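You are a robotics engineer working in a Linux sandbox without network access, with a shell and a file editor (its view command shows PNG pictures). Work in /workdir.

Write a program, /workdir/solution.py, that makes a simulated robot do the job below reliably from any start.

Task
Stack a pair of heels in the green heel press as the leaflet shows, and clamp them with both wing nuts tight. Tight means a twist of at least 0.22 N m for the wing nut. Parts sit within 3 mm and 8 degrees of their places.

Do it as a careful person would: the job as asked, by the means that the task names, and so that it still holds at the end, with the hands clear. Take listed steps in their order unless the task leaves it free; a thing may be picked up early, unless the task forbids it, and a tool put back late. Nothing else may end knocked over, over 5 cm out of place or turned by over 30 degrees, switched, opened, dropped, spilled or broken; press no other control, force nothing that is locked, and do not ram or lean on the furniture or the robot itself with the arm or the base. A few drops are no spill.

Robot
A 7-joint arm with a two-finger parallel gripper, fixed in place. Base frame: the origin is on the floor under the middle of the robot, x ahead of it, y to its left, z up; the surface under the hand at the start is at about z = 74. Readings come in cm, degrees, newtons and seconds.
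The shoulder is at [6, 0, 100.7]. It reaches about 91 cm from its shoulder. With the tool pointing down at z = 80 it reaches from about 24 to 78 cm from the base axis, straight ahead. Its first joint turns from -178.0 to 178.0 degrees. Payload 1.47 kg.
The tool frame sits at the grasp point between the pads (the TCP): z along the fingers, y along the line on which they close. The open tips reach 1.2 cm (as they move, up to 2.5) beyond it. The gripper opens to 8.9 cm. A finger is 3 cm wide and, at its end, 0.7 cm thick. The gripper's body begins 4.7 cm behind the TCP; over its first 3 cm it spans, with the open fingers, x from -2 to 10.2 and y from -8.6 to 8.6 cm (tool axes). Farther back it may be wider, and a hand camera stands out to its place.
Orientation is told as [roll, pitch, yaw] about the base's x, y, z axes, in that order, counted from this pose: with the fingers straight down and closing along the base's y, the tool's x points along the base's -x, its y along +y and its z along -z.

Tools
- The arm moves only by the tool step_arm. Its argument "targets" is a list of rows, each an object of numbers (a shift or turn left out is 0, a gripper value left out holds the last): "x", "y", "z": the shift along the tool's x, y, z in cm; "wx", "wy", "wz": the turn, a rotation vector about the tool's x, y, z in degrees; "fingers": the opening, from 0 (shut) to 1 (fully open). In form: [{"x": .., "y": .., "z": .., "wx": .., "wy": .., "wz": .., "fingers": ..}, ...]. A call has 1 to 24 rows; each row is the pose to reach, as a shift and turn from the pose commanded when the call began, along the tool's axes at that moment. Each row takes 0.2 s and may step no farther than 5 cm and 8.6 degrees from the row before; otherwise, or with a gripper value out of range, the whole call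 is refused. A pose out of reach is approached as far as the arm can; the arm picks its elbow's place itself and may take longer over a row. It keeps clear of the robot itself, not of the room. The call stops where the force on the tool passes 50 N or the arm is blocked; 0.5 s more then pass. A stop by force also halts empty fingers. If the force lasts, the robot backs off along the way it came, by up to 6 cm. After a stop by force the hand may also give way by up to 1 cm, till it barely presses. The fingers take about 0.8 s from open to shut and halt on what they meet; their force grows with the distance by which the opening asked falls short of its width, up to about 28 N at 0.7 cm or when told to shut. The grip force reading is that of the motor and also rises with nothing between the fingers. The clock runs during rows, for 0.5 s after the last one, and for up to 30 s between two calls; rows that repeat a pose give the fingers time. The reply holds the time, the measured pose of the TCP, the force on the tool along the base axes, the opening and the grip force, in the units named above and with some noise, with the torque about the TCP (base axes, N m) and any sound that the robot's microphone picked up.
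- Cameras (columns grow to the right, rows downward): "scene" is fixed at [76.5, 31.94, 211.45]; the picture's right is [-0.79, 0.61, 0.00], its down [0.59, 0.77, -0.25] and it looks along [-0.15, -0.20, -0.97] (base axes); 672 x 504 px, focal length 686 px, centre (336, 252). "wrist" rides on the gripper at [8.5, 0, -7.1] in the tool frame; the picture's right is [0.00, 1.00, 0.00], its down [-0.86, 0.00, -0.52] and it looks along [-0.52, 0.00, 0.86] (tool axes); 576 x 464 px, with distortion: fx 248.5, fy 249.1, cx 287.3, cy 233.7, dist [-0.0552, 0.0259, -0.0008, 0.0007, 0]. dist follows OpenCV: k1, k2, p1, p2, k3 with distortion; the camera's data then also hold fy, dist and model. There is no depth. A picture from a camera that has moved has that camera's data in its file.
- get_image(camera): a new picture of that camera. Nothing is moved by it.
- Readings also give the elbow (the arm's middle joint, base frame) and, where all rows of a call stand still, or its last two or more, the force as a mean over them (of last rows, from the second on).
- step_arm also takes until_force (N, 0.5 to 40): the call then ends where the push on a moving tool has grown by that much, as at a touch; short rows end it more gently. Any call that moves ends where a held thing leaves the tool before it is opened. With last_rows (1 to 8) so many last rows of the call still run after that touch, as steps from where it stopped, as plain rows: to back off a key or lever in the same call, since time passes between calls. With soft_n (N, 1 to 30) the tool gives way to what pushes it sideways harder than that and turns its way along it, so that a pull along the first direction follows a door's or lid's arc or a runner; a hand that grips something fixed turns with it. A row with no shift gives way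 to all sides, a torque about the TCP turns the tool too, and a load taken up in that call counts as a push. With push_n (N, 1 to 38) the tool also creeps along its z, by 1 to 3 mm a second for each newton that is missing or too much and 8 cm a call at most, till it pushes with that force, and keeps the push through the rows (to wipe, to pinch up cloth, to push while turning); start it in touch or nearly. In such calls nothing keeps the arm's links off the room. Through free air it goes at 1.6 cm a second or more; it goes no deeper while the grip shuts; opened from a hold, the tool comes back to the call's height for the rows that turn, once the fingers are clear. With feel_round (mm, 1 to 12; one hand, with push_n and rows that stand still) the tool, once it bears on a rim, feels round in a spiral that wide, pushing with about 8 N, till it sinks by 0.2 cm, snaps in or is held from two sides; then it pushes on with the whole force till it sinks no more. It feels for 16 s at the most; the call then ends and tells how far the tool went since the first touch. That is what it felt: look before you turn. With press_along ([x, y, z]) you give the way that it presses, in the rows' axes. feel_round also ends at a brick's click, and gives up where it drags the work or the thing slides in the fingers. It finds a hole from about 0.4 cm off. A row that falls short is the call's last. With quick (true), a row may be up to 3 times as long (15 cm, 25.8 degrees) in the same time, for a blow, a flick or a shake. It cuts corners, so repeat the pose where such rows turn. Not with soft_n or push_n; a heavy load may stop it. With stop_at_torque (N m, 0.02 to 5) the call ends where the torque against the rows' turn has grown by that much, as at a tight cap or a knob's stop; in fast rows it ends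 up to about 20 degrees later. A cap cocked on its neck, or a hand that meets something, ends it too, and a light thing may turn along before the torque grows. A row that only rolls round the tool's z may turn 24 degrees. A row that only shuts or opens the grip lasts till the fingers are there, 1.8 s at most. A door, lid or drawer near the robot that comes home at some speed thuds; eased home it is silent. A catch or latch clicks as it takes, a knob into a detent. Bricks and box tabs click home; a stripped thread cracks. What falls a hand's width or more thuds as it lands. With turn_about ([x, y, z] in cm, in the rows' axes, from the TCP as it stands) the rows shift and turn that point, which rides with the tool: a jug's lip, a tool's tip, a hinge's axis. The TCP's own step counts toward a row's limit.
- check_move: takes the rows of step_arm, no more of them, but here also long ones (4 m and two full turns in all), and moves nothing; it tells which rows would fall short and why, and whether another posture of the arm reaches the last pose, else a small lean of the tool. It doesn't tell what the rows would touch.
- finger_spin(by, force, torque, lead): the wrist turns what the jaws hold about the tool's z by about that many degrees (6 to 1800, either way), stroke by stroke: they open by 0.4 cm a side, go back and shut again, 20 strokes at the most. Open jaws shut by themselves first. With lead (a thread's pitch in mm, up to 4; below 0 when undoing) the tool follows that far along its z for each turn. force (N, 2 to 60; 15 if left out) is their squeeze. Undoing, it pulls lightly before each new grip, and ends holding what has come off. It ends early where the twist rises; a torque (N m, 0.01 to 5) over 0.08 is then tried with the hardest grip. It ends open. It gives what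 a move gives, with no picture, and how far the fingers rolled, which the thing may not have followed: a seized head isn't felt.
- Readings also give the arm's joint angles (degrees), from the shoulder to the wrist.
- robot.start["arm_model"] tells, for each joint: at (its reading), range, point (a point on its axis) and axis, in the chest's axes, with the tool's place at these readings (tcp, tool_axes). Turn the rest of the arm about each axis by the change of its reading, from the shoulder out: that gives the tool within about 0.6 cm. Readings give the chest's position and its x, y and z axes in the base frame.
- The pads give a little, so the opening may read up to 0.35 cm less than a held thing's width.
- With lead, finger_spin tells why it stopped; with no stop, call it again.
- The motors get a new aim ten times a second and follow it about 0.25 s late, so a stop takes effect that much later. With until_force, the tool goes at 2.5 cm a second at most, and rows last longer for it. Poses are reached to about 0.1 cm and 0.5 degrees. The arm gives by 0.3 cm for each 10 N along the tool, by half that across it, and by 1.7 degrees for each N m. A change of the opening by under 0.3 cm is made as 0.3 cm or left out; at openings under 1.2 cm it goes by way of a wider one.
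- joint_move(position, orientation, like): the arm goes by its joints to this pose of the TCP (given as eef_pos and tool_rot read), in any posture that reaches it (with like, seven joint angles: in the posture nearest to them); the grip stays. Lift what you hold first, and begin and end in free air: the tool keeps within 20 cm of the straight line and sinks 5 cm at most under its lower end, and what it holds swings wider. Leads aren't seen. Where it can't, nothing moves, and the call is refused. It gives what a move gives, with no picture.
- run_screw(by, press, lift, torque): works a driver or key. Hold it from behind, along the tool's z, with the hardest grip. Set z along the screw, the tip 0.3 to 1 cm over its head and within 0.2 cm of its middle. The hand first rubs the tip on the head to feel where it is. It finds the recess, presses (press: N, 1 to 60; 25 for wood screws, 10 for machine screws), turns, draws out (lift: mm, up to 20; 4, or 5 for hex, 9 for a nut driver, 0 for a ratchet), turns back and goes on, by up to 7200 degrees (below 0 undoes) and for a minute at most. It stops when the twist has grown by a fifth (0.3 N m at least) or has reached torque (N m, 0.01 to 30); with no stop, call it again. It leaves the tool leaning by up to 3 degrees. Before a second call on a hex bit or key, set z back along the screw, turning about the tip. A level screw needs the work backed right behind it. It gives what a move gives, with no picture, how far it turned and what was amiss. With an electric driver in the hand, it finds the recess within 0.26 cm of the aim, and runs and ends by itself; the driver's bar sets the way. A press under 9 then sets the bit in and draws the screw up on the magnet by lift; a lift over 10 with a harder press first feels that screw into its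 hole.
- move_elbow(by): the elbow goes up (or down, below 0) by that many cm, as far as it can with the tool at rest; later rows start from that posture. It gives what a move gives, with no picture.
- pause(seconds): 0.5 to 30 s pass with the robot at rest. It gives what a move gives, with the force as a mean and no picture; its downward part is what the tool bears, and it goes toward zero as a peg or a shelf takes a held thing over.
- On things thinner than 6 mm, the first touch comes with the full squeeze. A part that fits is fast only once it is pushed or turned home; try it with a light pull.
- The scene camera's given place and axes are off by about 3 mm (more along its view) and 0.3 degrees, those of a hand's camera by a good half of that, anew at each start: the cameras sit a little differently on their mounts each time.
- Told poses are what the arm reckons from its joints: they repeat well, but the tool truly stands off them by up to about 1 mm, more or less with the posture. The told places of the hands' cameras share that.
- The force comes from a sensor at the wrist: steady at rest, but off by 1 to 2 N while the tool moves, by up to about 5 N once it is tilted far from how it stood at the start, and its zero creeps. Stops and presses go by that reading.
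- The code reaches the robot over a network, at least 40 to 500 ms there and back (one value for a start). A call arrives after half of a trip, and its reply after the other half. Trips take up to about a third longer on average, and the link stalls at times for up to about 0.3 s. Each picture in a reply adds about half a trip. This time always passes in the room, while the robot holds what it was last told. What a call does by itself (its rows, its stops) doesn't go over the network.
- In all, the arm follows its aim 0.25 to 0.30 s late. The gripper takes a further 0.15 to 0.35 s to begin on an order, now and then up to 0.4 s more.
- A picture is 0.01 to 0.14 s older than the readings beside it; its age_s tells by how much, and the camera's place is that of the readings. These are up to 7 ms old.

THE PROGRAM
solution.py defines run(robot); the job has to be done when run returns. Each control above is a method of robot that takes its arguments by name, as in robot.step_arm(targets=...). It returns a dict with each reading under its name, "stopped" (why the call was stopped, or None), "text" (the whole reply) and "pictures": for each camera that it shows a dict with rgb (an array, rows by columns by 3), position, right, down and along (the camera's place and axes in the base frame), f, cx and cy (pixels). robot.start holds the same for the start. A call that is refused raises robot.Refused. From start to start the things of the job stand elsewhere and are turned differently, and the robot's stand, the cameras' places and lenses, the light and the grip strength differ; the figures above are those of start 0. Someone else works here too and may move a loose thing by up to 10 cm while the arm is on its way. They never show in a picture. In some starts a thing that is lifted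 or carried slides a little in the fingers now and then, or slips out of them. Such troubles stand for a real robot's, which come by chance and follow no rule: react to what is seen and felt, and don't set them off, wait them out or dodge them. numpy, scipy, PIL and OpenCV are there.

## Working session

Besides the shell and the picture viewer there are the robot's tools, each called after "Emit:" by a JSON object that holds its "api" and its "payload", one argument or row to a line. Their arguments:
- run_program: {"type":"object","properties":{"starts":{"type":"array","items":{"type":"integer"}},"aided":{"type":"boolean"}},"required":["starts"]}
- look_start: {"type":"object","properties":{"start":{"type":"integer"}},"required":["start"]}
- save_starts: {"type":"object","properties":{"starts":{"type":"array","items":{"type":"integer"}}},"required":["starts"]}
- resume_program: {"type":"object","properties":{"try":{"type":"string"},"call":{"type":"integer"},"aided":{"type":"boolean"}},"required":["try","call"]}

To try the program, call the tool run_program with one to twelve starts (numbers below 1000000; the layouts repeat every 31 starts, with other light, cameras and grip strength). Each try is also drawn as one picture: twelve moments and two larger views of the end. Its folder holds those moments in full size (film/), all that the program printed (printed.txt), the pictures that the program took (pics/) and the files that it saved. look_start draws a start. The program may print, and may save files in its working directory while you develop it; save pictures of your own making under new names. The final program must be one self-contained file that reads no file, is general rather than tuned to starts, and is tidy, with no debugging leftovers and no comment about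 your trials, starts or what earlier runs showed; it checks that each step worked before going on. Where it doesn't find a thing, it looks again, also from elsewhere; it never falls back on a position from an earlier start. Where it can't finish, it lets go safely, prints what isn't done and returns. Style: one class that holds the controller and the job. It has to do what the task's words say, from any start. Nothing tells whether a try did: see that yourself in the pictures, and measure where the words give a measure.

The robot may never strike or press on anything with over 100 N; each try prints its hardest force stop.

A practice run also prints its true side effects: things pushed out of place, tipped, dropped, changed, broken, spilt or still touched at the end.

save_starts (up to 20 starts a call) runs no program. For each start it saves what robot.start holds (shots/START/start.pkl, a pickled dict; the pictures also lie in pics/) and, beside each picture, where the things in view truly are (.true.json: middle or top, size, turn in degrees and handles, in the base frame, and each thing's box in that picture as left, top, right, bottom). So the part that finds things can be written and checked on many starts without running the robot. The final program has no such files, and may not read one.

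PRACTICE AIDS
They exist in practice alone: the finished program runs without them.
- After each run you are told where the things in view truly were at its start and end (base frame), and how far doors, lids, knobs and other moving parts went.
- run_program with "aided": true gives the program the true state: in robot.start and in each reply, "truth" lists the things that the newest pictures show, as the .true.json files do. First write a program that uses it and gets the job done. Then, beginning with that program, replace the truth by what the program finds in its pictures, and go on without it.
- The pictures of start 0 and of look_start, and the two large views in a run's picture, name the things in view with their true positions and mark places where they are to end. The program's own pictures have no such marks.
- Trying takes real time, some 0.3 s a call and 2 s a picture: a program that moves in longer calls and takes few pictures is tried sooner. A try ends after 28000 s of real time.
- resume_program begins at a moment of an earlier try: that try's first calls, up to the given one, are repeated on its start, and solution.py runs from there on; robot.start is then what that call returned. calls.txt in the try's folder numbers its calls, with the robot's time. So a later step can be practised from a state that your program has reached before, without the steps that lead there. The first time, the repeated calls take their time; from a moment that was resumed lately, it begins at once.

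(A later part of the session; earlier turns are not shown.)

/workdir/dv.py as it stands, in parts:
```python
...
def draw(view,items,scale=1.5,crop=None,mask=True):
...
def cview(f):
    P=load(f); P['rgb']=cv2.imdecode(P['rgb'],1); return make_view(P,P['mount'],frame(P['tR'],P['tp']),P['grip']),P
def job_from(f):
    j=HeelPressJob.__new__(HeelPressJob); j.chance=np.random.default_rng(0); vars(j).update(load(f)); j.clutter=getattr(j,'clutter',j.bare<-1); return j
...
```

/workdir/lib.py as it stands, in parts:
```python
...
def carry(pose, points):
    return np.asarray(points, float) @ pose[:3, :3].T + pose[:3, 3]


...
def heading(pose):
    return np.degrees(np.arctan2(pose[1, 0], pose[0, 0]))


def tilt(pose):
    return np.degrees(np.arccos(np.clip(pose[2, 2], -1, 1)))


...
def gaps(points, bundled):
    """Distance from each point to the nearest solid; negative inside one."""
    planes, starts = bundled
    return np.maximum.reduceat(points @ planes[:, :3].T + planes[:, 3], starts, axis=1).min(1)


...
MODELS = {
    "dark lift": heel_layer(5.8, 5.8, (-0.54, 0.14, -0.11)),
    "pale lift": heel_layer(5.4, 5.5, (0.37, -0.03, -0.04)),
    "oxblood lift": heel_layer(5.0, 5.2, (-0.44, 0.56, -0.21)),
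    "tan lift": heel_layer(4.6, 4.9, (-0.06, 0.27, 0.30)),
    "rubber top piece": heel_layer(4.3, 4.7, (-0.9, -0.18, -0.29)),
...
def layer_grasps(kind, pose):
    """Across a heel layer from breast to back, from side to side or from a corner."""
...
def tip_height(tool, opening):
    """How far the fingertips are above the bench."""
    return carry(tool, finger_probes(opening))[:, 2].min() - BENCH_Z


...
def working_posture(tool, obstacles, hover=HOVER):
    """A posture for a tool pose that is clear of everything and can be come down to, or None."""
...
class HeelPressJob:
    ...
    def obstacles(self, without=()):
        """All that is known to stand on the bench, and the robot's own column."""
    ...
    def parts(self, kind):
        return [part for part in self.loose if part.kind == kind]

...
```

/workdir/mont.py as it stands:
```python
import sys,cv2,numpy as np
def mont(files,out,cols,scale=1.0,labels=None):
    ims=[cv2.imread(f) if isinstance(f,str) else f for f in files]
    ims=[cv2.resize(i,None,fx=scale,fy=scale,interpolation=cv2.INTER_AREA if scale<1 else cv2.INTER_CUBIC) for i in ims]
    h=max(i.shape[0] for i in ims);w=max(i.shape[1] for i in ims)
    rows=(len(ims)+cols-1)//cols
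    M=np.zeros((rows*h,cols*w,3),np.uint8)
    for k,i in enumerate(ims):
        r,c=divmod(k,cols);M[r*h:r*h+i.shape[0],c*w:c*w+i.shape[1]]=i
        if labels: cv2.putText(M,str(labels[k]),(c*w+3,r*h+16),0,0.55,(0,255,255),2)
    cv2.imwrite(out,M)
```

Emit:
{"api": "resume_program", "payload": {
  "try": "027_start88",
  "call": 581,
  "aided": true
}}

```text
start 88: the program ran to its end; ended at 1182 s after 47 calls; force stops 0; side effects: none; picture: runs/031_start88/film.png
truly, at the start (base frame, cm): dark lift middle [73.4, 18.2, 74.4], turned 85.0 degrees; dark lift middle [41.1, -8.2, 74.4], turned -156.0 degrees; pale lift middle [36.6, 32.3, 74.4], turned 150.0 degrees; pale lift middle [55.7, 19.7, 74.4], turned 164.0 degrees; oxblood lift middle [36.8, 13.7, 74.4], turned 126.0 degrees; oxblood lift middle [91.0, 3.7, 74.4], turned 174.0 degrees; tan lift middle [63.5, 13.4, 74.4], turned -16.0 degrees; tan lift middle [41.5, 4.3, 74.4], turned -124.0 degrees; rubber top piece middle [80.6, -3.5, 74.4], turned -33.0 degrees; rubber top piece middle [47.0, 13.0, 74.4], turned -170.0 degrees; wooden caul middle [48.4, 15.3, 75.4], turned -161.0 degrees; pressure bar middle [61.3, -10.1, 75.6], turned -176.0 degrees; wing nut middle [82.5, -13.1, 74.8], turned 148.0 degrees; wing nut middle [29.4, -2.0, 74.8], turned -26.0 degrees; leaflet middle [57.0, -24.6, 87.3], turned 180.0 degrees; bar rest middle [61.0, -6.8, 74.6], turned -176.0 degrees
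truly, at the end (base frame, cm): dark lift middle [53.0, 3.1, 76.0], turned 180.0 degrees; dark lift middle [61.1, 3.0, 76.0], turned -180.0 degrees; pale lift middle [53.0, 3.2, 76.8], turned 180.0 degrees; pale lift middle [61.1, 3.2, 76.8], turned -180.0 degrees; oxblood lift middle [61.0, 3.3, 77.6], turned 179.0 degrees; oxblood lift middle [53.0, 3.3, 77.6], turned 180.0 degrees; tan lift middle [53.0, 3.4, 78.4], turned 180.0 degrees; tan lift middle [61.0, 3.4, 78.4], turned 179.0 degrees; rubber top piece middle [61.0, 3.5, 79.2], turned 179.0 degrees; rubber top piece middle [52.9, 3.6, 79.2], turned -180.0 degrees; wooden caul middle [57.1, 3.4, 80.2], turned -180.0 degrees; pressure bar middle [57.1, 3.5, 81.2], turned -180.0 degrees; wing nut middle [67.5, 3.5, 82.7], turned -127.0 degrees; wing nut middle [46.5, 3.5, 82.7], turned -65.0 degrees; bar rest middle [61.0, -6.8, 74.6], turned -176.0 degrees; leaflet middle [57.0, -24.6, 87.3], turned 180.0 degrees
```

```bash
cd /workdir && grep -E "START|RAMP|Error|MISHAP|SOUND" runs/031_start88/log.txt | cut -c1-600
```

```text
START -157.0063926614207 -37.0 [-86.6 -38.3  87.9 135.9  47.3  57.7 167.9]
RAMP 2/2:6 3/3:6 4/4:7 6/6:6 7/7:7 9/9:7 10/11:8 12/12:6 14/14:8 15/15:8 16/16:8 18/18:8 20/20:8 21/21:9 23/23:9 24/24:10 25/25:11 26/28:-3 26/28:-1 27/28:8 27/28:9 27/28:7 w 1.59 [ 2.5  3.1 -0.1]
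```

```bash
cd /workdir
ls runs/027_start67/c01[12]*.pkl runs/027_start87/c00[56]*.pkl | tr '\n' ' '; python3 - <<'EOF'
from dv import *
ims=[]
for r,ns in (('027_start67',(119,122)),('027_start87',(60,))):
    fs=sorted(glob.glob(f'runs/{r}/c*.pkl'))
    for n in ns:
        f=min(fs,key=lambda f:abs(int(f[-8:-4])-n)); v,P=cview(f); print(f,[ (t['name'],t['centre'],t['yaw'],t['tilt']) for t in P['truth'] if np.linalg.norm(np.array(t['centre'][:2])-P['press'][:2,3])<8 and t['centre'][2]>75])
        ims.append(draw(v,[],2.0,(carry(P['press'],(0,0,3)),100),False))
cv2.imwrite('v/a.png',np.hstack(ims))
EOF
```

```text
runs/027_start67/c0114.pkl runs/027_start67/c0119.pkl runs/027_start67/c0121.pkl runs/027_start67/c0129.pkl runs/027_start87/c0056.pkl runs/027_start87/c0060.pkl runs/027_start87/c0062.pkl runs/027_start87/c0064.pkl runs/027_start67/c0119.pkl [('dark lift', [48.0, 8.0, 76.0], 180.0, 0), ('dark lift', [56.0, 8.0, 76.0], 180.0, 0), ('pale lift', [47.9, 8.2, 76.8], 180.0, 0), ('pale lift', [56.1, 8.2, 76.8], -180.0, 0), ('oxblood lift', [53.1, 7.2, 77.4], 106.0, 29)]
runs/027_start67/c0121.pkl [('dark lift', [48.0, 8.0, 76.0], 180.0, 0), ('dark lift', [56.0, 8.0, 76.0], 180.0, 0), ('pale lift', [47.9, 8.2, 76.8], 180.0, 0), ('oxblood lift', [53.1, 7.2, 77.4], 106.0, 29)]
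runs/027_start87/c0060.pkl [('dark lift', [60.2, -27.9, 76.0], -178.0, 180)]
```

View /workdir/v/a.png

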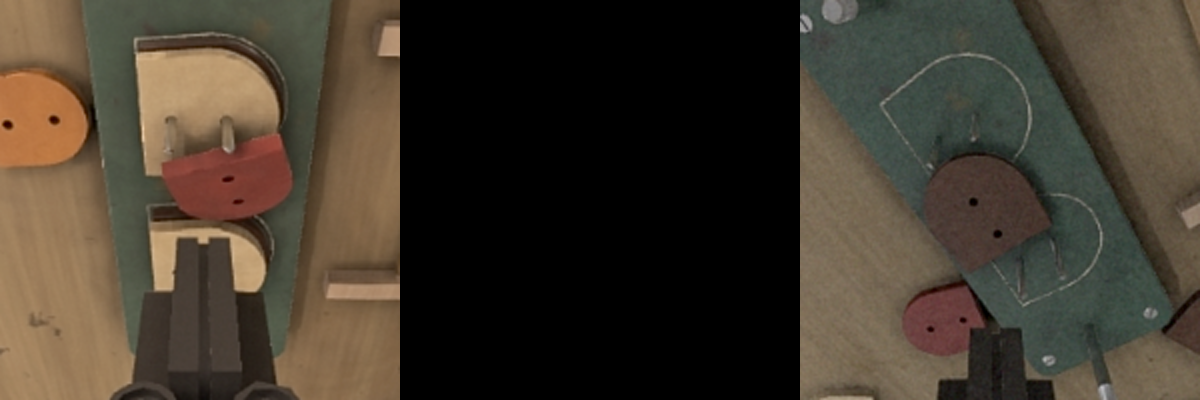

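```bash
cd /workdir && python3 - <<'EOF'
from dv import *
def PS(p): return '(%.2f %.2f %.2f y%.1f t%.1f)'%(*p[:3,3],heading(p),tilt(p))
for st in ('0057','0189'):
    j=job_from(f'runs/027_start78/state{st}.pkl'); print([ (p.kind[:4],PS(p.pose),round(p.trust,2)) for p in j.loose if p.kind[:4] in('dark','oxbl')],[PS(l) for l in j.leaflets])
p=j.parts('oxblood lift')[0]; ob=j.obstacles((p,)); print(gaps(carry(p.pose,MODELS[p.kind].skin)+(0,0,.5),ob).min())
G=layer_grasps(p.kind,p.pose); print([(round(tip_height(g.tool,g.span),2),working_posture(g.tool,ob) is not None) for g in G[:12]])
EOF
grep -A22 "FETCH dark lift at call 57" runs/027_start78/log.txt | cut -c1-120 | awk '{$1=$1};1' | head -12; grep -hE "^press" runs/027_start*/log.txt | cut -c1-90
```

```text
[('dark', '(37.71 -4.60 74.00 y-84.2 t0.0)', np.float64(0.83)), ('oxbl', '(80.82 11.32 73.76 y15.7 t1.3)', np.float64(0.87)), ('oxbl', '(40.62 2.98 73.99 y-15.4 t0.0)', np.float64(0.87))] ['(56.66 -15.17 74.33 y179.9 t0.0)', '(111.60 -15.36 74.00 y179.9 t0.0)']
[('oxbl', '(80.94 10.82 73.65 y15.4 t0.2)', np.float64(0.91))] ['(56.66 -15.17 74.33 y179.9 t0.0)', '(111.60 -15.36 74.00 y179.9 t0.0)']
7.254780999719138
[(np.float64(-0.28), False), (np.float64(-0.27), True), (np.float64(-0.28), True), (np.float64(-0.28), True), (np.float64(-0.28), False), (np.float64(-0.28), False), (np.float64(-0.28), False), (np.float64(-0.28), False), (np.float64(-0.28), False), (np.float64(-0.28), False), (np.float64(-0.28), False), (np.float64(-0.27), True)]
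FETCH dark lift at call 57 cpu 42
#58 join t134 [52.86, 2.86, 88.68] [-0.2, -0.2, -180.0] F[0.2, 0.0, 0.0] T[0.0, 0.03, 0.01] w7.10 q [ 7 6 -
#59 join t137 [38.35, -4.5, 83.52] [0.2, 12.1, -84.1] F[0.1, 0.0, 0.4] T[-0.01, 0.0, 0.01] w7.10 q [ -4 -12
#60 picture
#61 join t143 [38.09, -4.84, 83.24] [-0.8, 10.7, 175.5] F[-0.2, 0.1, 0.3] T[-0.02, -0.02, 0.0] w7.10 q [-12 -20
#62 picture
#63 join t147 [38.1, -4.47, 83.47] [0.0, 12.2, -74.0] F[0.3, 0.0, 0.1] T[0.0, 0.03, 0.03] w7.10 q [ 17 -12 -
#64 picture
#65 join t153 [38.09, -4.76, 83.37] [0.2, 10.8, -174.2] F[-0.1, 0.2, 0.2] T[-0.03, -0.02, 0.0] w7.10 q [ -4 -21
#66 picture
#67 join t158 [38.24, -4.51, 83.47] [0.0, 12.2, -74.4] F[0.2, 0.1, 0.0] T[0.0, 0.03, 0.01] w7.10 q [ -21 -10
#68 picture
press (42.90 -37.73 74.11 y135.2 t0.0) mount [-0.12  0.11  0.45 -0.05  0.33 -0.  ] leaflet
press (52.01 -1.57 74.14 y-179.9 t0.0) mount [ 0.14  0.06  0.15 -0.14  0.26 -0.01] leaflet
press (61.96 3.35 74.04 y179.8 t0.0) mount [ 0.19  0.03  0.04  0.07  0.27 -0.02] leaflets 
press (51.95 8.55 74.13 y-180.0 t0.0) mount [-0.07  0.15  0.05 -0.13 -0.03  0.  ] leaflets
press (57.02 3.59 73.91 y180.0 t0.0) mount [-0.    0.08 -0.42 -0.02  0.03  0.01] leaflets 
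press (61.40 -18.05 74.10 y-89.8 t0.0) mount [ 0.01  0.    0.07 -0.06 -0.2  -0.02] leaflet
press (52.06 8.51 74.04 y179.9 t0.0) mount [ 0.05 -0.1  -0.07 -0.05 -0.14 -0.01] leaflets 
press (61.60 -27.98 74.03 y-90.0 t0.0) mount [-0.24 -0.11 -0.29 -0.18  0.21  0.01] leaflet
press (57.11 3.63 74.04 y-179.9 t0.0) mount [-0.09  0.28  0.08 -0.15  0.01 -0.01] leaflets
press (51.92 8.63 74.11 y-179.8 t0.0) mount [ 0.05  0.01  0.15 -0.    0.05  0.  ] leaflets
```

```bash
cd /workdir && for s in 65 79 88 66 92; do echo == $s; grep -E "  grasp|MISHAP" runs/027_start$s/log.txt | grep -B1 -A1 MISHAP | grep -v "^--" | sed -e 's/final//; s/err.*tilt/tilt/' | cut -c1-135 | awk '{$1=$1};1'; done; grep -B6 "MISHAP the wing nut slipped" runs/027_start66/log.txt | cut -c1-170 | awk '{$1=$1};1'; for s in 79 92 66; do grep -B4 "MISHAP the fingers missed the wing" runs/027_start$s/log.txt | head -3 | cut -c1-150 | awk '{$1=$1};1'; done
```

```text
== 65
grasp dark lift (71.86 3.73 73.99 y124.6 t0.0) tool y-55 lean 0 span 5.8 open 7.3 cost -10 True tilt 0/0
MISHAP the fingers missed the dark lift
grasp dark lift (77.14 -0.57 73.99 y125.1 t0.0) tool y-55 lean 0 span 5.8 open 7.3 cost -10 True tilt 0/0
== 79
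grasp tan lift (62.16 -40.56 74.00 y-52.9 t0.0) tool y-53 lean 0 span 4.9 open 6.4 cost -10 True tilt 0/0
MISHAP the fingers missed the tan lift
grasp tan lift (48.72 -42.05 74.00 y-59.9 t0.0) tool y-60 lean 0 span 4.9 open 6.4 cost -10 True tilt 0/0
grasp wing nut (86.61 5.14 74.81 y134.7 t90.0) tool y-15 lean 46 span 3.2 open 4.3 cost 110 False tilt 90/90
MISHAP the fingers missed the wing nut
grasp wing nut (88.70 5.66 74.74 y-155.8 t90.0) tool y-15 lean 60 span 2.0 open 2.7 cost 107 False tilt 90/90
== 88
grasp dark lift (74.18 18.31 73.99 y85.0 t0.0) tool y-95 lean 0 span 5.8 open 7.3 cost -9 True tilt 0/0
MISHAP the fingers missed the dark lift
grasp dark lift (40.98 -7.59 74.00 y-155.3 t0.0) tool y25 lean 12 span 5.8 open 7.3 cost -5 True tilt 0/0
== 66
grasp dark lift (36.67 -9.76 73.99 y-177.4 t0.0) tool y3 lean 0 span 5.8 open 7.3 cost -4 True tilt 0/0
MISHAP the fingers met something beside the dark lift
grasp dark lift (86.05 4.88 74.00 y-23.9 t0.0) tool y-24 lean 36 span 5.8 open 7.3 cost 40 False tilt 0/0
grasp wing nut (78.05 6.71 74.92 y-155.5 t90.0) tool y12 lean 15 span 2.8 open 4.3 cost 56 False tilt 90/90
MISHAP the fingers missed the wing nut
grasp wing nut (77.13 7.11 75.34 y-166.0 t121.0) tool y14 lean 0 span 2.3 open 3.8 cost 57 False tilt 121/120
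grasp wing nut (55.15 19.79 74.00 y59.6 t0.0) tool y-120 lean 0 span 1.6 open 3.1 cost -10 True tilt 0/0
MISHAP the wing nut slipped out of the fingers
grasp wing nut (63.07 15.32 74.03 y-20.9 t0.0) tool y159 lean 0 span 1.6 open 3.1 cost -10 True tilt 0/0
== 92
grasp wing nut (77.35 -10.60 74.98 y141.8 t90.0) tool y105 lean 15 span 3.5 open 5.0 cost 66 False tilt 90/90
MISHAP the fingers missed the wing nut
grasp wing nut (77.54 -7.79 74.94 y64.7 t90.0) tool y65 lean 15 span 2.3 open 3.8 cost 50 False tilt 90/90
#465 step (2, {'x': 0.06, 'z': -0.33, 'wx': 0.1, 'wy': -0.1, 'wz': -0.11}) t884 [55.08, 19.73, 76.82] [0.1, 0.1, 60.0] F[0.1, 0.9, 0.2] T[-0.15, 0.02, 0.0] w3.08
#466 step (1, {'fingers': 0.0}) t885 [55.17, 19.72, 76.81] [0.1, 0.1, 60.0] F[0.4, 1.0, 0.1] T[-0.15, 0.02, -0.01] w1.68
#467 step (5, {'z': -4.5}) t886 [55.08, 19.74, 81.31] [0.1, 0.0, 60.0] F[0.4, 0.9, -0.6] T[-0.14, 0.06, -0.01] w1.68
#468 picture
grip wing nut [-0.07 -0.02 2.76] up [-0. -0.02 -1. ] x [-1. -0.01 0. ] shift 0.15 final True agree 0.77 err [ 0.05 -0.12 0.1 ] yaw 60/-120.0 tilt 1/0
#469 join t890 [64.06, 14.97, 85.03] [0.1, 0.1, 176.3] F[-0.9, 1.3, -0.5] T[-0.22, -0.13, -0.01] w0.00 the held thing left the tool; the commanded pose is now the
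MISHAP the wing nut slipped out of the fingers
#413 step (10, {'x': -0.72, 'y': -0.1, 'z': 0.71}) {'until_force': 4} t870 [85.97, 7.1, 77.06] [7.9, 45.0, 164.9] F[0.4, 0.9, -0.3] T[-0.18, -0.
#414 step (2, {'x': 0.12, 'y': 0.09, 'z': -0.14, 'wx': -0.03, 'wz': -0.07}) t871 [85.94, 7.02, 77.17] [7.9, 45.0, 165.0] F[0.9, 1.5, -1.5] T[-0
#415 step (1, {'fingers': 0.0}) t873 [85.93, 7.02, 77.15] [8.0, 45.0, 165.0] F[0.8, 1.2, -1.2] T[-0.2, -0.03, -0.17] w1.40
#426 step (12, {'x': 0.32, 'z': 1.2}) {'until_force': 4} t750 [78.46, -9.59, 76.68] [-0.1, -15.0, -75.1] F[-0.1, -0.4, 1.3] T[0.11, 0.06, -0.02]
#427 step (2, {'x': -0.15, 'y': -0.08, 'z': -0.41, 'wx': -0.13, 'wz': -0.1}) t751 [78.34, -9.71, 77.04] [-0.1, -15.1, -74.6] F[0.4, -0.3, 0.4]
#428 step (1, {'fingers': 0.0}) t753 [78.35, -9.73, 77.14] [-0.1, -15.1, -74.6] F[-0.2, -1.0, 1.9] T[0.09, 0.07, 0.01] w1.40
#407 step (11, {'x': -0.3, 'z': 1.11}) {'until_force': 4} t790 [77.56, 7.75, 76.71] [0.3, 14.8, -167.3] F[0.3, 0.5, 1.0] T[-0.07, 0.12, -0.02] w
#408 step (2, {'x': 0.06, 'z': -0.32, 'wx': 0.25, 'wy': 0.2, 'wz': 0.2}) t791 [77.51, 7.75, 77.04] [-0.2, 14.9, -167.4] F[0.4, 0.4, 0.1] T[-0.0
#409 step (1, {'fingers': 0.0}) t792 [77.66, 7.75, 77.3] [-0.1, 15.5, -167.4] F[1.7, -0.1, 3.3] T[-0.02, 0.11, -0.02] w1.20
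```

```bash
cd /workdir && ls && wc -l src/*.py && cat mk.sh && cat src/a_geometry.py src/b_models.py
```

```text
base.py
cam.py
dbg
dv.py
ed.py
lib.py
mk.sh
mont.py
pics
runs
shots
solution.py
src
start0
t1.py
t10.py
t11.py
t12.py
t13.py
t14.py
t15.py
t16.py
t2.py
t3.py
t4.py
t5.py
t6.py
t7.py
t8.py
t9.py
v
  268 src/a_geometry.py
  119 src/b_models.py
  255 src/c_vision.py
  290 src/d_finding.py
  169 src/e_grasps.py
  816 src/f_job.py
 1917 total
#!/bin/bash
# usage: mk.sh [extra files]  -> solution.py
cd /workdir; cat src/[a-z]_*.py "$@" > solution.py; cat src/[a-z]_*.py > lib.py
"""Stack a pair of heels in the green heel press and clamp them with both wing nuts.

Lengths are in cm and angles in degrees. A pose is a 4 x 4 matrix in the base frame.
The press frame lies on the bench midway between the studs: x runs from stud to stud
and y points to the round backs of the heels.
"""
from itertools import islice, product
from types import SimpleNamespace

import cv2
import numpy as np
from scipy.spatial import ConvexHull
from scipy.spatial.transform import Rotation

# ------------------------------------------------------------------------------ poses

X, Y, Z = 0, 1, 2
UP = np.array([0.0, 0.0, 1.0])


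def rotations(axis, radians):
    """Rotation matrices about one coordinate axis, for any array of angles."""
    i, j = (axis + 1) % 3, (axis + 2) % 3
    matrix = np.zeros(np.shape(radians) + (3, 3))
    matrix[..., axis, axis] = 1
    matrix[..., i, i] = matrix[..., j, j] = np.cos(radians)
    matrix[..., j, i] = np.sin(radians)
    matrix[..., i, j] = -matrix[..., j, i]
    return matrix


def frame(axes, origin=(0, 0, 0)):
    pose = np.eye(4)
    pose[:3, :3], pose[:3, 3] = axes, origin
    return pose


def shift(x=0.0, y=0.0, z=0.0):
    return frame(np.eye(3), (x, y, z))


def turn(axis, degrees):
    return frame(rotations(axis, np.radians(degrees)))


def twist(values):
    """The pose given by a shift and a rotation vector."""
    return frame(Rotation.from_rotvec(values[3:], degrees=True).as_matrix(), values[:3])


def untwist(pose):
    return np.r_[pose[:3, 3], Rotation.from_matrix(pose[:3, :3]).as_rotvec(degrees=True)]


def inverse(pose):
    return frame(pose[:3, :3].T, -pose[:3, :3].T @ pose[:3, 3])


def carry(pose, points):
    return np.asarray(points, float) @ pose[:3, :3].T + pose[:3, 3]


def raised(pose, height):
    return shift(z=height) @ pose


def heading(pose):
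    return np.degrees(np.arctan2(pose[1, 0], pose[0, 0]))


def tilt(pose):
    return np.degrees(np.arccos(np.clip(pose[2, 2], -1, 1)))


def apart(first, second):
    """Horizontal distance between two poses."""
    return np.linalg.norm(first[:2, 3] - second[:2, 3])


def alike(first, second):
    """Whether two poses are nearly the same."""
    difference = untwist(inverse(first) @ second)
    return np.linalg.norm(difference[:3]) < 2.5 and np.linalg.norm(difference[3:]) < 14


def unit(vectors):
    return vectors / (np.linalg.norm(vectors, axis=-1, keepdims=True) + 1e-12)


def box(xs, ys, zs):
    return np.array(list(product(xs, ys, zs)), float)


def arc(centre, radius, first, last, count):
    angles = np.radians(np.linspace(first, last, count))
    return np.asarray(centre) + radius * np.c_[np.cos(angles), np.sin(angles)]


def circle(centre, radius, count=12):
    return arc(centre, radius, 0, 360, count + 1)[:-1]


def level(outline, height):
    return np.c_[outline, np.full(len(outline), height)]


def prism(outline, bottom, top):
    return np.r_[level(outline, bottom), level(outline, top)]


def rectangle(half_x, half_y):
    return np.array([[half_x, -half_y], [half_x, half_y], [-half_x, half_y], [-half_x, -half_y]])


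# -------------------------------------------------------------------------------- arm

BENCH_Z = 74.0
SHOULDER = np.array([6.0, 0.0, 100.7])
UPPER_ARM = np.array([5.25, 0.0, 29.3])
FOREARM = np.array([-7.75, 0.0, 34.25])
HAND = np.array([-7.6, 0.0, 24.68])
FLANGE_TO_TOOL = np.diag([-1.0, -1.0, 1.0])
TOOL_DOWN = turn(Y, 180)
JOINT_RANGE = np.array([[-168, 168], [-70, 112], [-80, 80], [34, 184],
                        [-95, 95], [-60, 170], [-168, 168]])
FULL_OPENING = 8.89
PAD_HALF = 1.55
CAMERA_AT = np.array([8.5, 0.0, -7.1])
CAMERA_LOOK = np.array([-0.518, 0.0, 0.855])


def hand(yaw, lean=0.0):
    """Tool axes with the camera towards `yaw` and the fingers leaning out that way."""
    return turn(Z, yaw) @ turn(Y, -lean) @ turn(X, 180)


def links(joints):
    """Frames of the forearm and of the next two links, all at the wrist point, and the tool's."""
    q = np.radians(joints)
    upper = rotations(Z, q[0]) @ rotations(Y, q[1]) @ rotations(Z, q[2])
    fore = upper @ rotations(Y, q[3])
    fork = fore @ rotations(Z, q[4])
    last = fork @ rotations(Y, q[5])
    wrist = SHOULDER + upper @ UPPER_ARM + fore @ FOREARM
    return (frame(fore, wrist), frame(fork, wrist), frame(last, wrist),
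            frame(last @ rotations(Z, q[6]) @ FLANGE_TO_TOOL, wrist + last @ HAND))


def forward(joints):
    return links(joints)[-1]


def postures(tool):
    """Joint angles that reach a tool pose, one or more for each angle of the last joint."""
    q7 = np.radians(np.arange(-168, 169, 3.0))
    last = tool[:3, :3] @ FLANGE_TO_TOOL @ rotations(Z, -q7)
    wrist = tool[:3, 3] - last @ HAND - SHOULDER
    upper, fore = np.linalg.norm(UPPER_ARM), np.linalg.norm(FOREARM)
    bend = ((wrist ** 2).sum(1) - upper ** 2 - fore ** 2) / (2 * upper * fore)
    q4 = (np.arccos(np.clip(bend, -1, 1)) + np.arctan2(UPPER_ARM[0], UPPER_ARM[2])
          - np.arctan2(FOREARM[0], FOREARM[2]))
    in_fore = FOREARM + np.einsum("nji,j->ni", rotations(Y, q4), UPPER_ARM)
    in_hand = np.einsum("nji,nj->ni", last, wrist)
    sine = -in_hand[:, 1] / np.minimum(in_fore[:, 0], -1e-6)
    solvable = (abs(bend) < 1) & (abs(sine) < 1)
    found = []
    for q5 in (np.arcsin(np.clip(sine, -1, 1)), np.pi - np.arcsin(np.clip(sine, -1, 1))):
        q6 = (np.arctan2(in_fore[:, 0] * np.cos(q5), in_fore[:, 2])
              - np.arctan2(in_hand[:, 0], in_hand[:, 2]))
        arm = last @ rotations(Y, -q6) @ rotations(Z, -q5) @ rotations(Y, -q4)
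        for side in (1, -1):
            q1 = np.arctan2(side * arm[:, 1, 2], side * arm[:, 0, 2])
            q2 = side * np.arccos(np.clip(arm[:, 2, 2], -1, 1))
            q3 = np.arctan2(side * arm[:, 2, 1], -side * arm[:, 2, 0])
            found.append(np.degrees(np.c_[q1, q2, q3, q4, q5, q6, q7])[solvable])
    joints = (np.concatenate(found) + 180) % 360 - 180
    return joints[((joints >= JOINT_RANGE[:, 0]) & (joints <= JOINT_RANGE[:, 1])).all(1)]


def strain(joints):
    """How awkward postures are: elbow swung aside, arm stretched or a joint near its end."""
    q = np.asarray(joints).T
    return (abs(q[2]) + 0.3 * abs(q[4]) + 2 * np.maximum(0, abs(q[6]) - 150)
            + 3 * np.maximum(0, 50 - q[3]) + 2 * np.maximum(0, q[3] - 152))


def posture(tool, near=None):
    """The easiest posture for a tool pose, or the one closest to `near`; None if out of reach."""
    joints = postures(tool)
    if not len(joints):
        return None
    cost = strain(joints)
    if near is not None:
        cost = 0.2 * cost + abs(joints - near).sum(1)
    return joints[cost.argmin()]


def tip_reach(opening):
    """How far the fingertips stand beyond the TCP: they swing forward as they close."""
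    return np.sqrt(5.5 ** 2 - (opening / 2 - 0.9) ** 2) - 2.934


def finger_pieces(opening):
    """Convex pieces of both fingers and their links, in the tool frame."""
    tip, pad = tip_reach(opening), opening / 2
    pieces = [
        box((-PAD_HALF, PAD_HALF), (pad, pad + 0.72), (tip - 3.9, tip)),
        box((-1.1, 1.1), (pad + 0.3, pad + 1.42), (tip - 4.5, tip - 1.25)),
        np.r_[box((-1.2, 1.2), (pad + 0.3, pad + 1.5), (tip - 3.3,)),
              box((-1.2, 1.2), (pad + 1.0, pad + 3.7), (tip - 5.6, tip - 7.0))],
        np.r_[box((-1.9, 1.9), (pad + 0.35, pad + 1.85), (tip - 3.9, tip - 4.9)),
              box((-1.9, 1.9), (1.2, 3.2), (-7.6,))],
        np.r_[box((-1.2, 1.2), (pad + 2.0, pad + 4.1), (tip - 6.2,)),
              box((-1.2, 1.2), (3.0, 5.8), (-8.6,))],
    ]
    return pieces + [piece * (1, -1, 1) for piece in pieces]


def finger_probes(opening):
    """Points on the fingers that stand for them when clearance is checked."""
    tip, pad = tip_reach(opening), opening / 2
    across = np.linspace(-PAD_HALF, PAD_HALF, 7)
    points = np.r_[box(across, (pad, pad + 0.72), (tip, tip - 0.7, tip - 1.5, tip - 2.5)),
                   box((-1.1, 0, 1.1), (pad + 1.42,), (tip - 1.25, tip - 2.2, tip - 3.3)),
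                   box((-1.9, -0.6, 0.6, 1.9), (pad + 0.4, pad + 1.1, pad + 1.85), (tip - 4,)),
                   box((-1.2, -0.4, 0.4, 1.2), (pad + 2.6,), (tip - 4.6,)),
                   box((-1.2, -0.4, 0.4, 1.2), (pad + 3.3, pad + 4.0), (tip - 5.6, tip - 7))]
    return np.r_[points, points * (1, -1, 1)]


LINK_BALLS = (
    np.array([[7.75, -8, -34.25, 8], [6, 0, -34.25, 8], [0, 0, -30, 6], [0, 0, -25, 5.2],
              [0, 0, -20, 5]]),
    np.array([[0, 0, -15, 5], [0, -3, -11.5, 4.8], [0, -5.5, -7.5, 4.6], [0, -6, -3.5, 4.6],
              [0, -5.5, 0, 5.2], [0, 2, 0, 5.5]]),
    np.array([[-3.8, 0, 0, 5.5], [-7.6, 0, -0.3, 5.5], [-7.6, 0, 4.5, 5.2], [-7.6, 0, 8.7, 5]]),
    np.r_[np.c_[box((-1, 1), np.arange(-3.3, 3.4, 1.1), (-5.7,)), np.full(14, 1.1)],
          np.c_[box((-1.5, 0, 1.5), np.arange(-4.5, 4.6, 1.5), (-7.6,)), np.full(21, 1.4)],
          np.c_[box((-1, 1), (-3, 0, 3), (-9.6, -12.5)), np.full(12, 3.0)],
          np.c_[box((7.4, 9.2), (-1.2, 1.2), (-7.2, -9.2)), np.full(8, 1.5)],
          [[6.5, 0, -12, 2], [-3.5, 0, -12, 2.4]]],
)


def arm_balls(joints):
    """Balls (centre and radius) that cover the arm from the elbow to the palm and the camera."""
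    return np.concatenate([np.c_[carry(link, balls[:, :3]), balls[:, 3]]
                           for link, balls in zip(links(joints), LINK_BALLS)])


def solid(points):
    """Face planes of the convex body that reaches from the points down through the bench."""
    planes = ConvexHull(np.r_[points, level(points[:, :2], BENCH_Z - 40)]).equations
    planes = planes[planes[:, 2] > -0.5]
    return planes[np.unique(planes.round(3), axis=0, return_index=True)[1]]


def bundle(solids):
    """Solids packed for `gaps`."""
    return np.concatenate(solids), np.cumsum([0] + [len(s) for s in solids[:-1]])


def gaps(points, bundled):
    """Distance from each point to the nearest solid; negative inside one."""
    planes, starts = bundled
    return np.maximum.reduceat(points @ planes[:, :3].T + planes[:, 3], starts, axis=1).min(1)


# ------------------------------------------------------------------------------ parts

LAYERS = ("dark lift", "pale lift", "oxblood lift", "tan lift", "rubber top piece")
CAUL, BAR, NUT = "wooden caul", "pressure bar", "wing nut"
PRESS, RACK, LEAFLET = "heel press", "bar rest", "leaflet"
WANTED = {**dict.fromkeys(LAYERS, 2), CAUL: 1, BAR: 1, NUT: 2}

LAYER_THICKNESS = 0.8
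BREAST_Y = -2.3
PLATE_TOP, PIN_TOP, BAR_TOP, STUD_TOP = 1.6, 5.6, 7.6, 8.7
HEEL_X, HEEL_Y, STUD_X = 4.0, -0.12, 10.5
RACK_TOP, RACK_AHEAD = 1.2, 3.3
HUB_RADIUS, HUB_HEIGHT, WING_SPAN, THREAD_PITCH = 0.8, 1.25, 4.4, 0.125
WING = np.array([[0.75, 0.25], [1.2, 0.35], [2.2, 1.25], [2.15, 2.05], [1.92, 2.3],
                 [1.5, 2.3], [1.2, 2.12], [0.7, 1.35]])

STEP, HOLE, LINE = 0, 1, 2


def trace(corners, spacing, style=STEP, facing=UP):
    """Samples along a closed polygon: point, tangent, the way it must be seen from, style.

    With facing None a sample is seen from outside the polygon, which runs anticlockwise.
    """
    sides = np.roll(corners, -1, 0) - corners
    ends = np.cumsum(np.linalg.norm(sides, axis=1))
    count = max(int(ends[-1] / spacing), 8)
    along = (np.arange(count) + 0.5) * ends[-1] / count
    side = np.searchsorted(ends, along)
    tangents = unit(sides)[side]
    points = corners[side] + sides[side] - tangents * (ends[side] - along)[:, None]
    faces = np.cross(tangents, UP) if facing is None else np.tile(facing, (count, 1))
    return np.c_[points, tangents, faces, np.full(count, style)]


def slab(outline, thickness, holes, hole_radius, spacing, colour):
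    """A flat part with holes. Its frame lies in its underside, midway between the holes."""
    top = trace(level(outline, thickness), spacing)
    rims = [trace(level(circle(at, hole_radius, 48), thickness), 0.13, HOLE) for at in holes]
    edges = np.concatenate([top, trace(level(outline, 0), 2 * spacing, facing=None)] + rims)
    return SimpleNamespace(outline=outline, thickness=thickness, top=top, edges=edges,
                           colour=np.array(colour), pieces=[prism(outline, 0, thickness)],
                           skin=prism(top[::2, :2], 0, thickness))


def heel_outline(width, length, breast=BREAST_Y):
    radius = width / 2
    return np.r_[[[-0.945 * radius, breast], [0.945 * radius, breast]],
                 arc((0, breast + length - radius), radius, 0, 180, 19)]


def heel_layer(width, length, colour):
    model = slab(heel_outline(width, length), LAYER_THICKNESS, [(0, -1.1), (0, 1.1)],
                 0.22, 0.3, colour)
    model.width, model.length = width, length
    return model


def clamp_bar(width, thickness, colour):
    model = slab(rectangle(12, width / 2), thickness, [(-STUD_X, 0), (STUD_X, 0)],
                 0.46, 0.5, colour)
    model.width = width
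    return model


def wing_nut():
    """Its frame lies in the foot of the hub: z along the bore, x along the wings."""
    wing = prism(WING, -0.17, 0.17)[:, [0, 2, 1]]
    hub, bore = circle((0, 0), HUB_RADIUS, 24), circle((0, 0), 0.4, 48)
    rims = [trace(level(bore, HUB_HEIGHT), 0.15, HOLE), trace(level(bore, 0), 0.15, HOLE, -UP),
            trace(level(hub, 0), 0.25, facing=-UP)]
    blade = trace(level(WING, 0), 0.3)[:, [0, 2, 1]]
    return SimpleNamespace(pieces=[prism(hub, 0, HUB_HEIGHT), wing, wing * (-1, 1, 1)],
                           edges=np.concatenate(rims),
                           skin=np.r_[prism(hub[::2], 0, HUB_HEIGHT), blade, blade * (-1, 1, 1)])


def heel_press():
    plate = np.concatenate([arc((x, y), 1.2, first, first + 90, 4) for x, y, first in (
        (11.7, 3.8, 0), (-11.7, 3.8, 90), (-11.7, -3.35, 180), (11.7, -3.35, 270))])
    lines = [trace(level(heel_outline(6.12, 6.12, -2.58) + (x, 0), PLATE_TOP + 0.04), 0.3, LINE)
             for x in (-HEEL_X, HEEL_X)]
    screws = [trace(level(circle(at, 0.38, 48), PLATE_TOP + 0.06), 0.2)
              for at in product((-11.51, 11.51), (-3.32, 3.7))]
    studs = [prism(circle((x, 0), 0.42, 8), 0, STUD_TOP) for x in (-STUD_X, STUD_X)]
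    pins = [box((x - 0.2, x + 0.2), (-1.45, 1.2), (0, PIN_TOP)) for x in (-HEEL_X, HEEL_X)]
    return SimpleNamespace(edges=np.concatenate(lines + screws),
                           pieces=[prism(plate, 0, PLATE_TOP)] + studs + pins)


def bar_rest():
    rails = [rectangle(0.6, 4.8) + (x, 0) for x in (-7, 7)]
    return SimpleNamespace(
        edges=np.concatenate([trace(level(rail, RACK_TOP), 0.4) for rail in rails]),
        pieces=[prism(rail, 0, RACK_TOP) for rail in rails] + [prism(rectangle(7, 0.9), 0, 0.4)])


def leaflet():
    """A card on a stand. Its frame lies under the middle of the lower edge; it leans along y."""
    face = np.array([[-21, 0, 0.7], [21, 0, 0.7], [21, 15.0, 26.7], [-21, 15.0, 26.7]])
    return SimpleNamespace(edges=trace(face, 1.5, facing=np.array([0, -0.866, 0.5])),
                           pieces=[np.r_[face, box((-21, 21), (0, 19.3), (0,))]])


MODELS = {
    "dark lift": heel_layer(5.8, 5.8, (-0.54, 0.14, -0.11)),
    "pale lift": heel_layer(5.4, 5.5, (0.37, -0.03, -0.04)),
    "oxblood lift": heel_layer(5.0, 5.2, (-0.44, 0.56, -0.21)),
    "tan lift": heel_layer(4.6, 4.9, (-0.06, 0.27, 0.30)),
    "rubber top piece": heel_layer(4.3, 4.7, (-0.9, -0.18, -0.29)),
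    CAUL: clamp_bar(3.6, 1.2, (0.4, 0.06, 0.05)),
    BAR: clamp_bar(2.0, 0.8, (0.4, -0.14, -0.24)),
    NUT: wing_nut(),
    PRESS: heel_press(),
    RACK: bar_rest(),
    LEAFLET: leaflet(),
}
```

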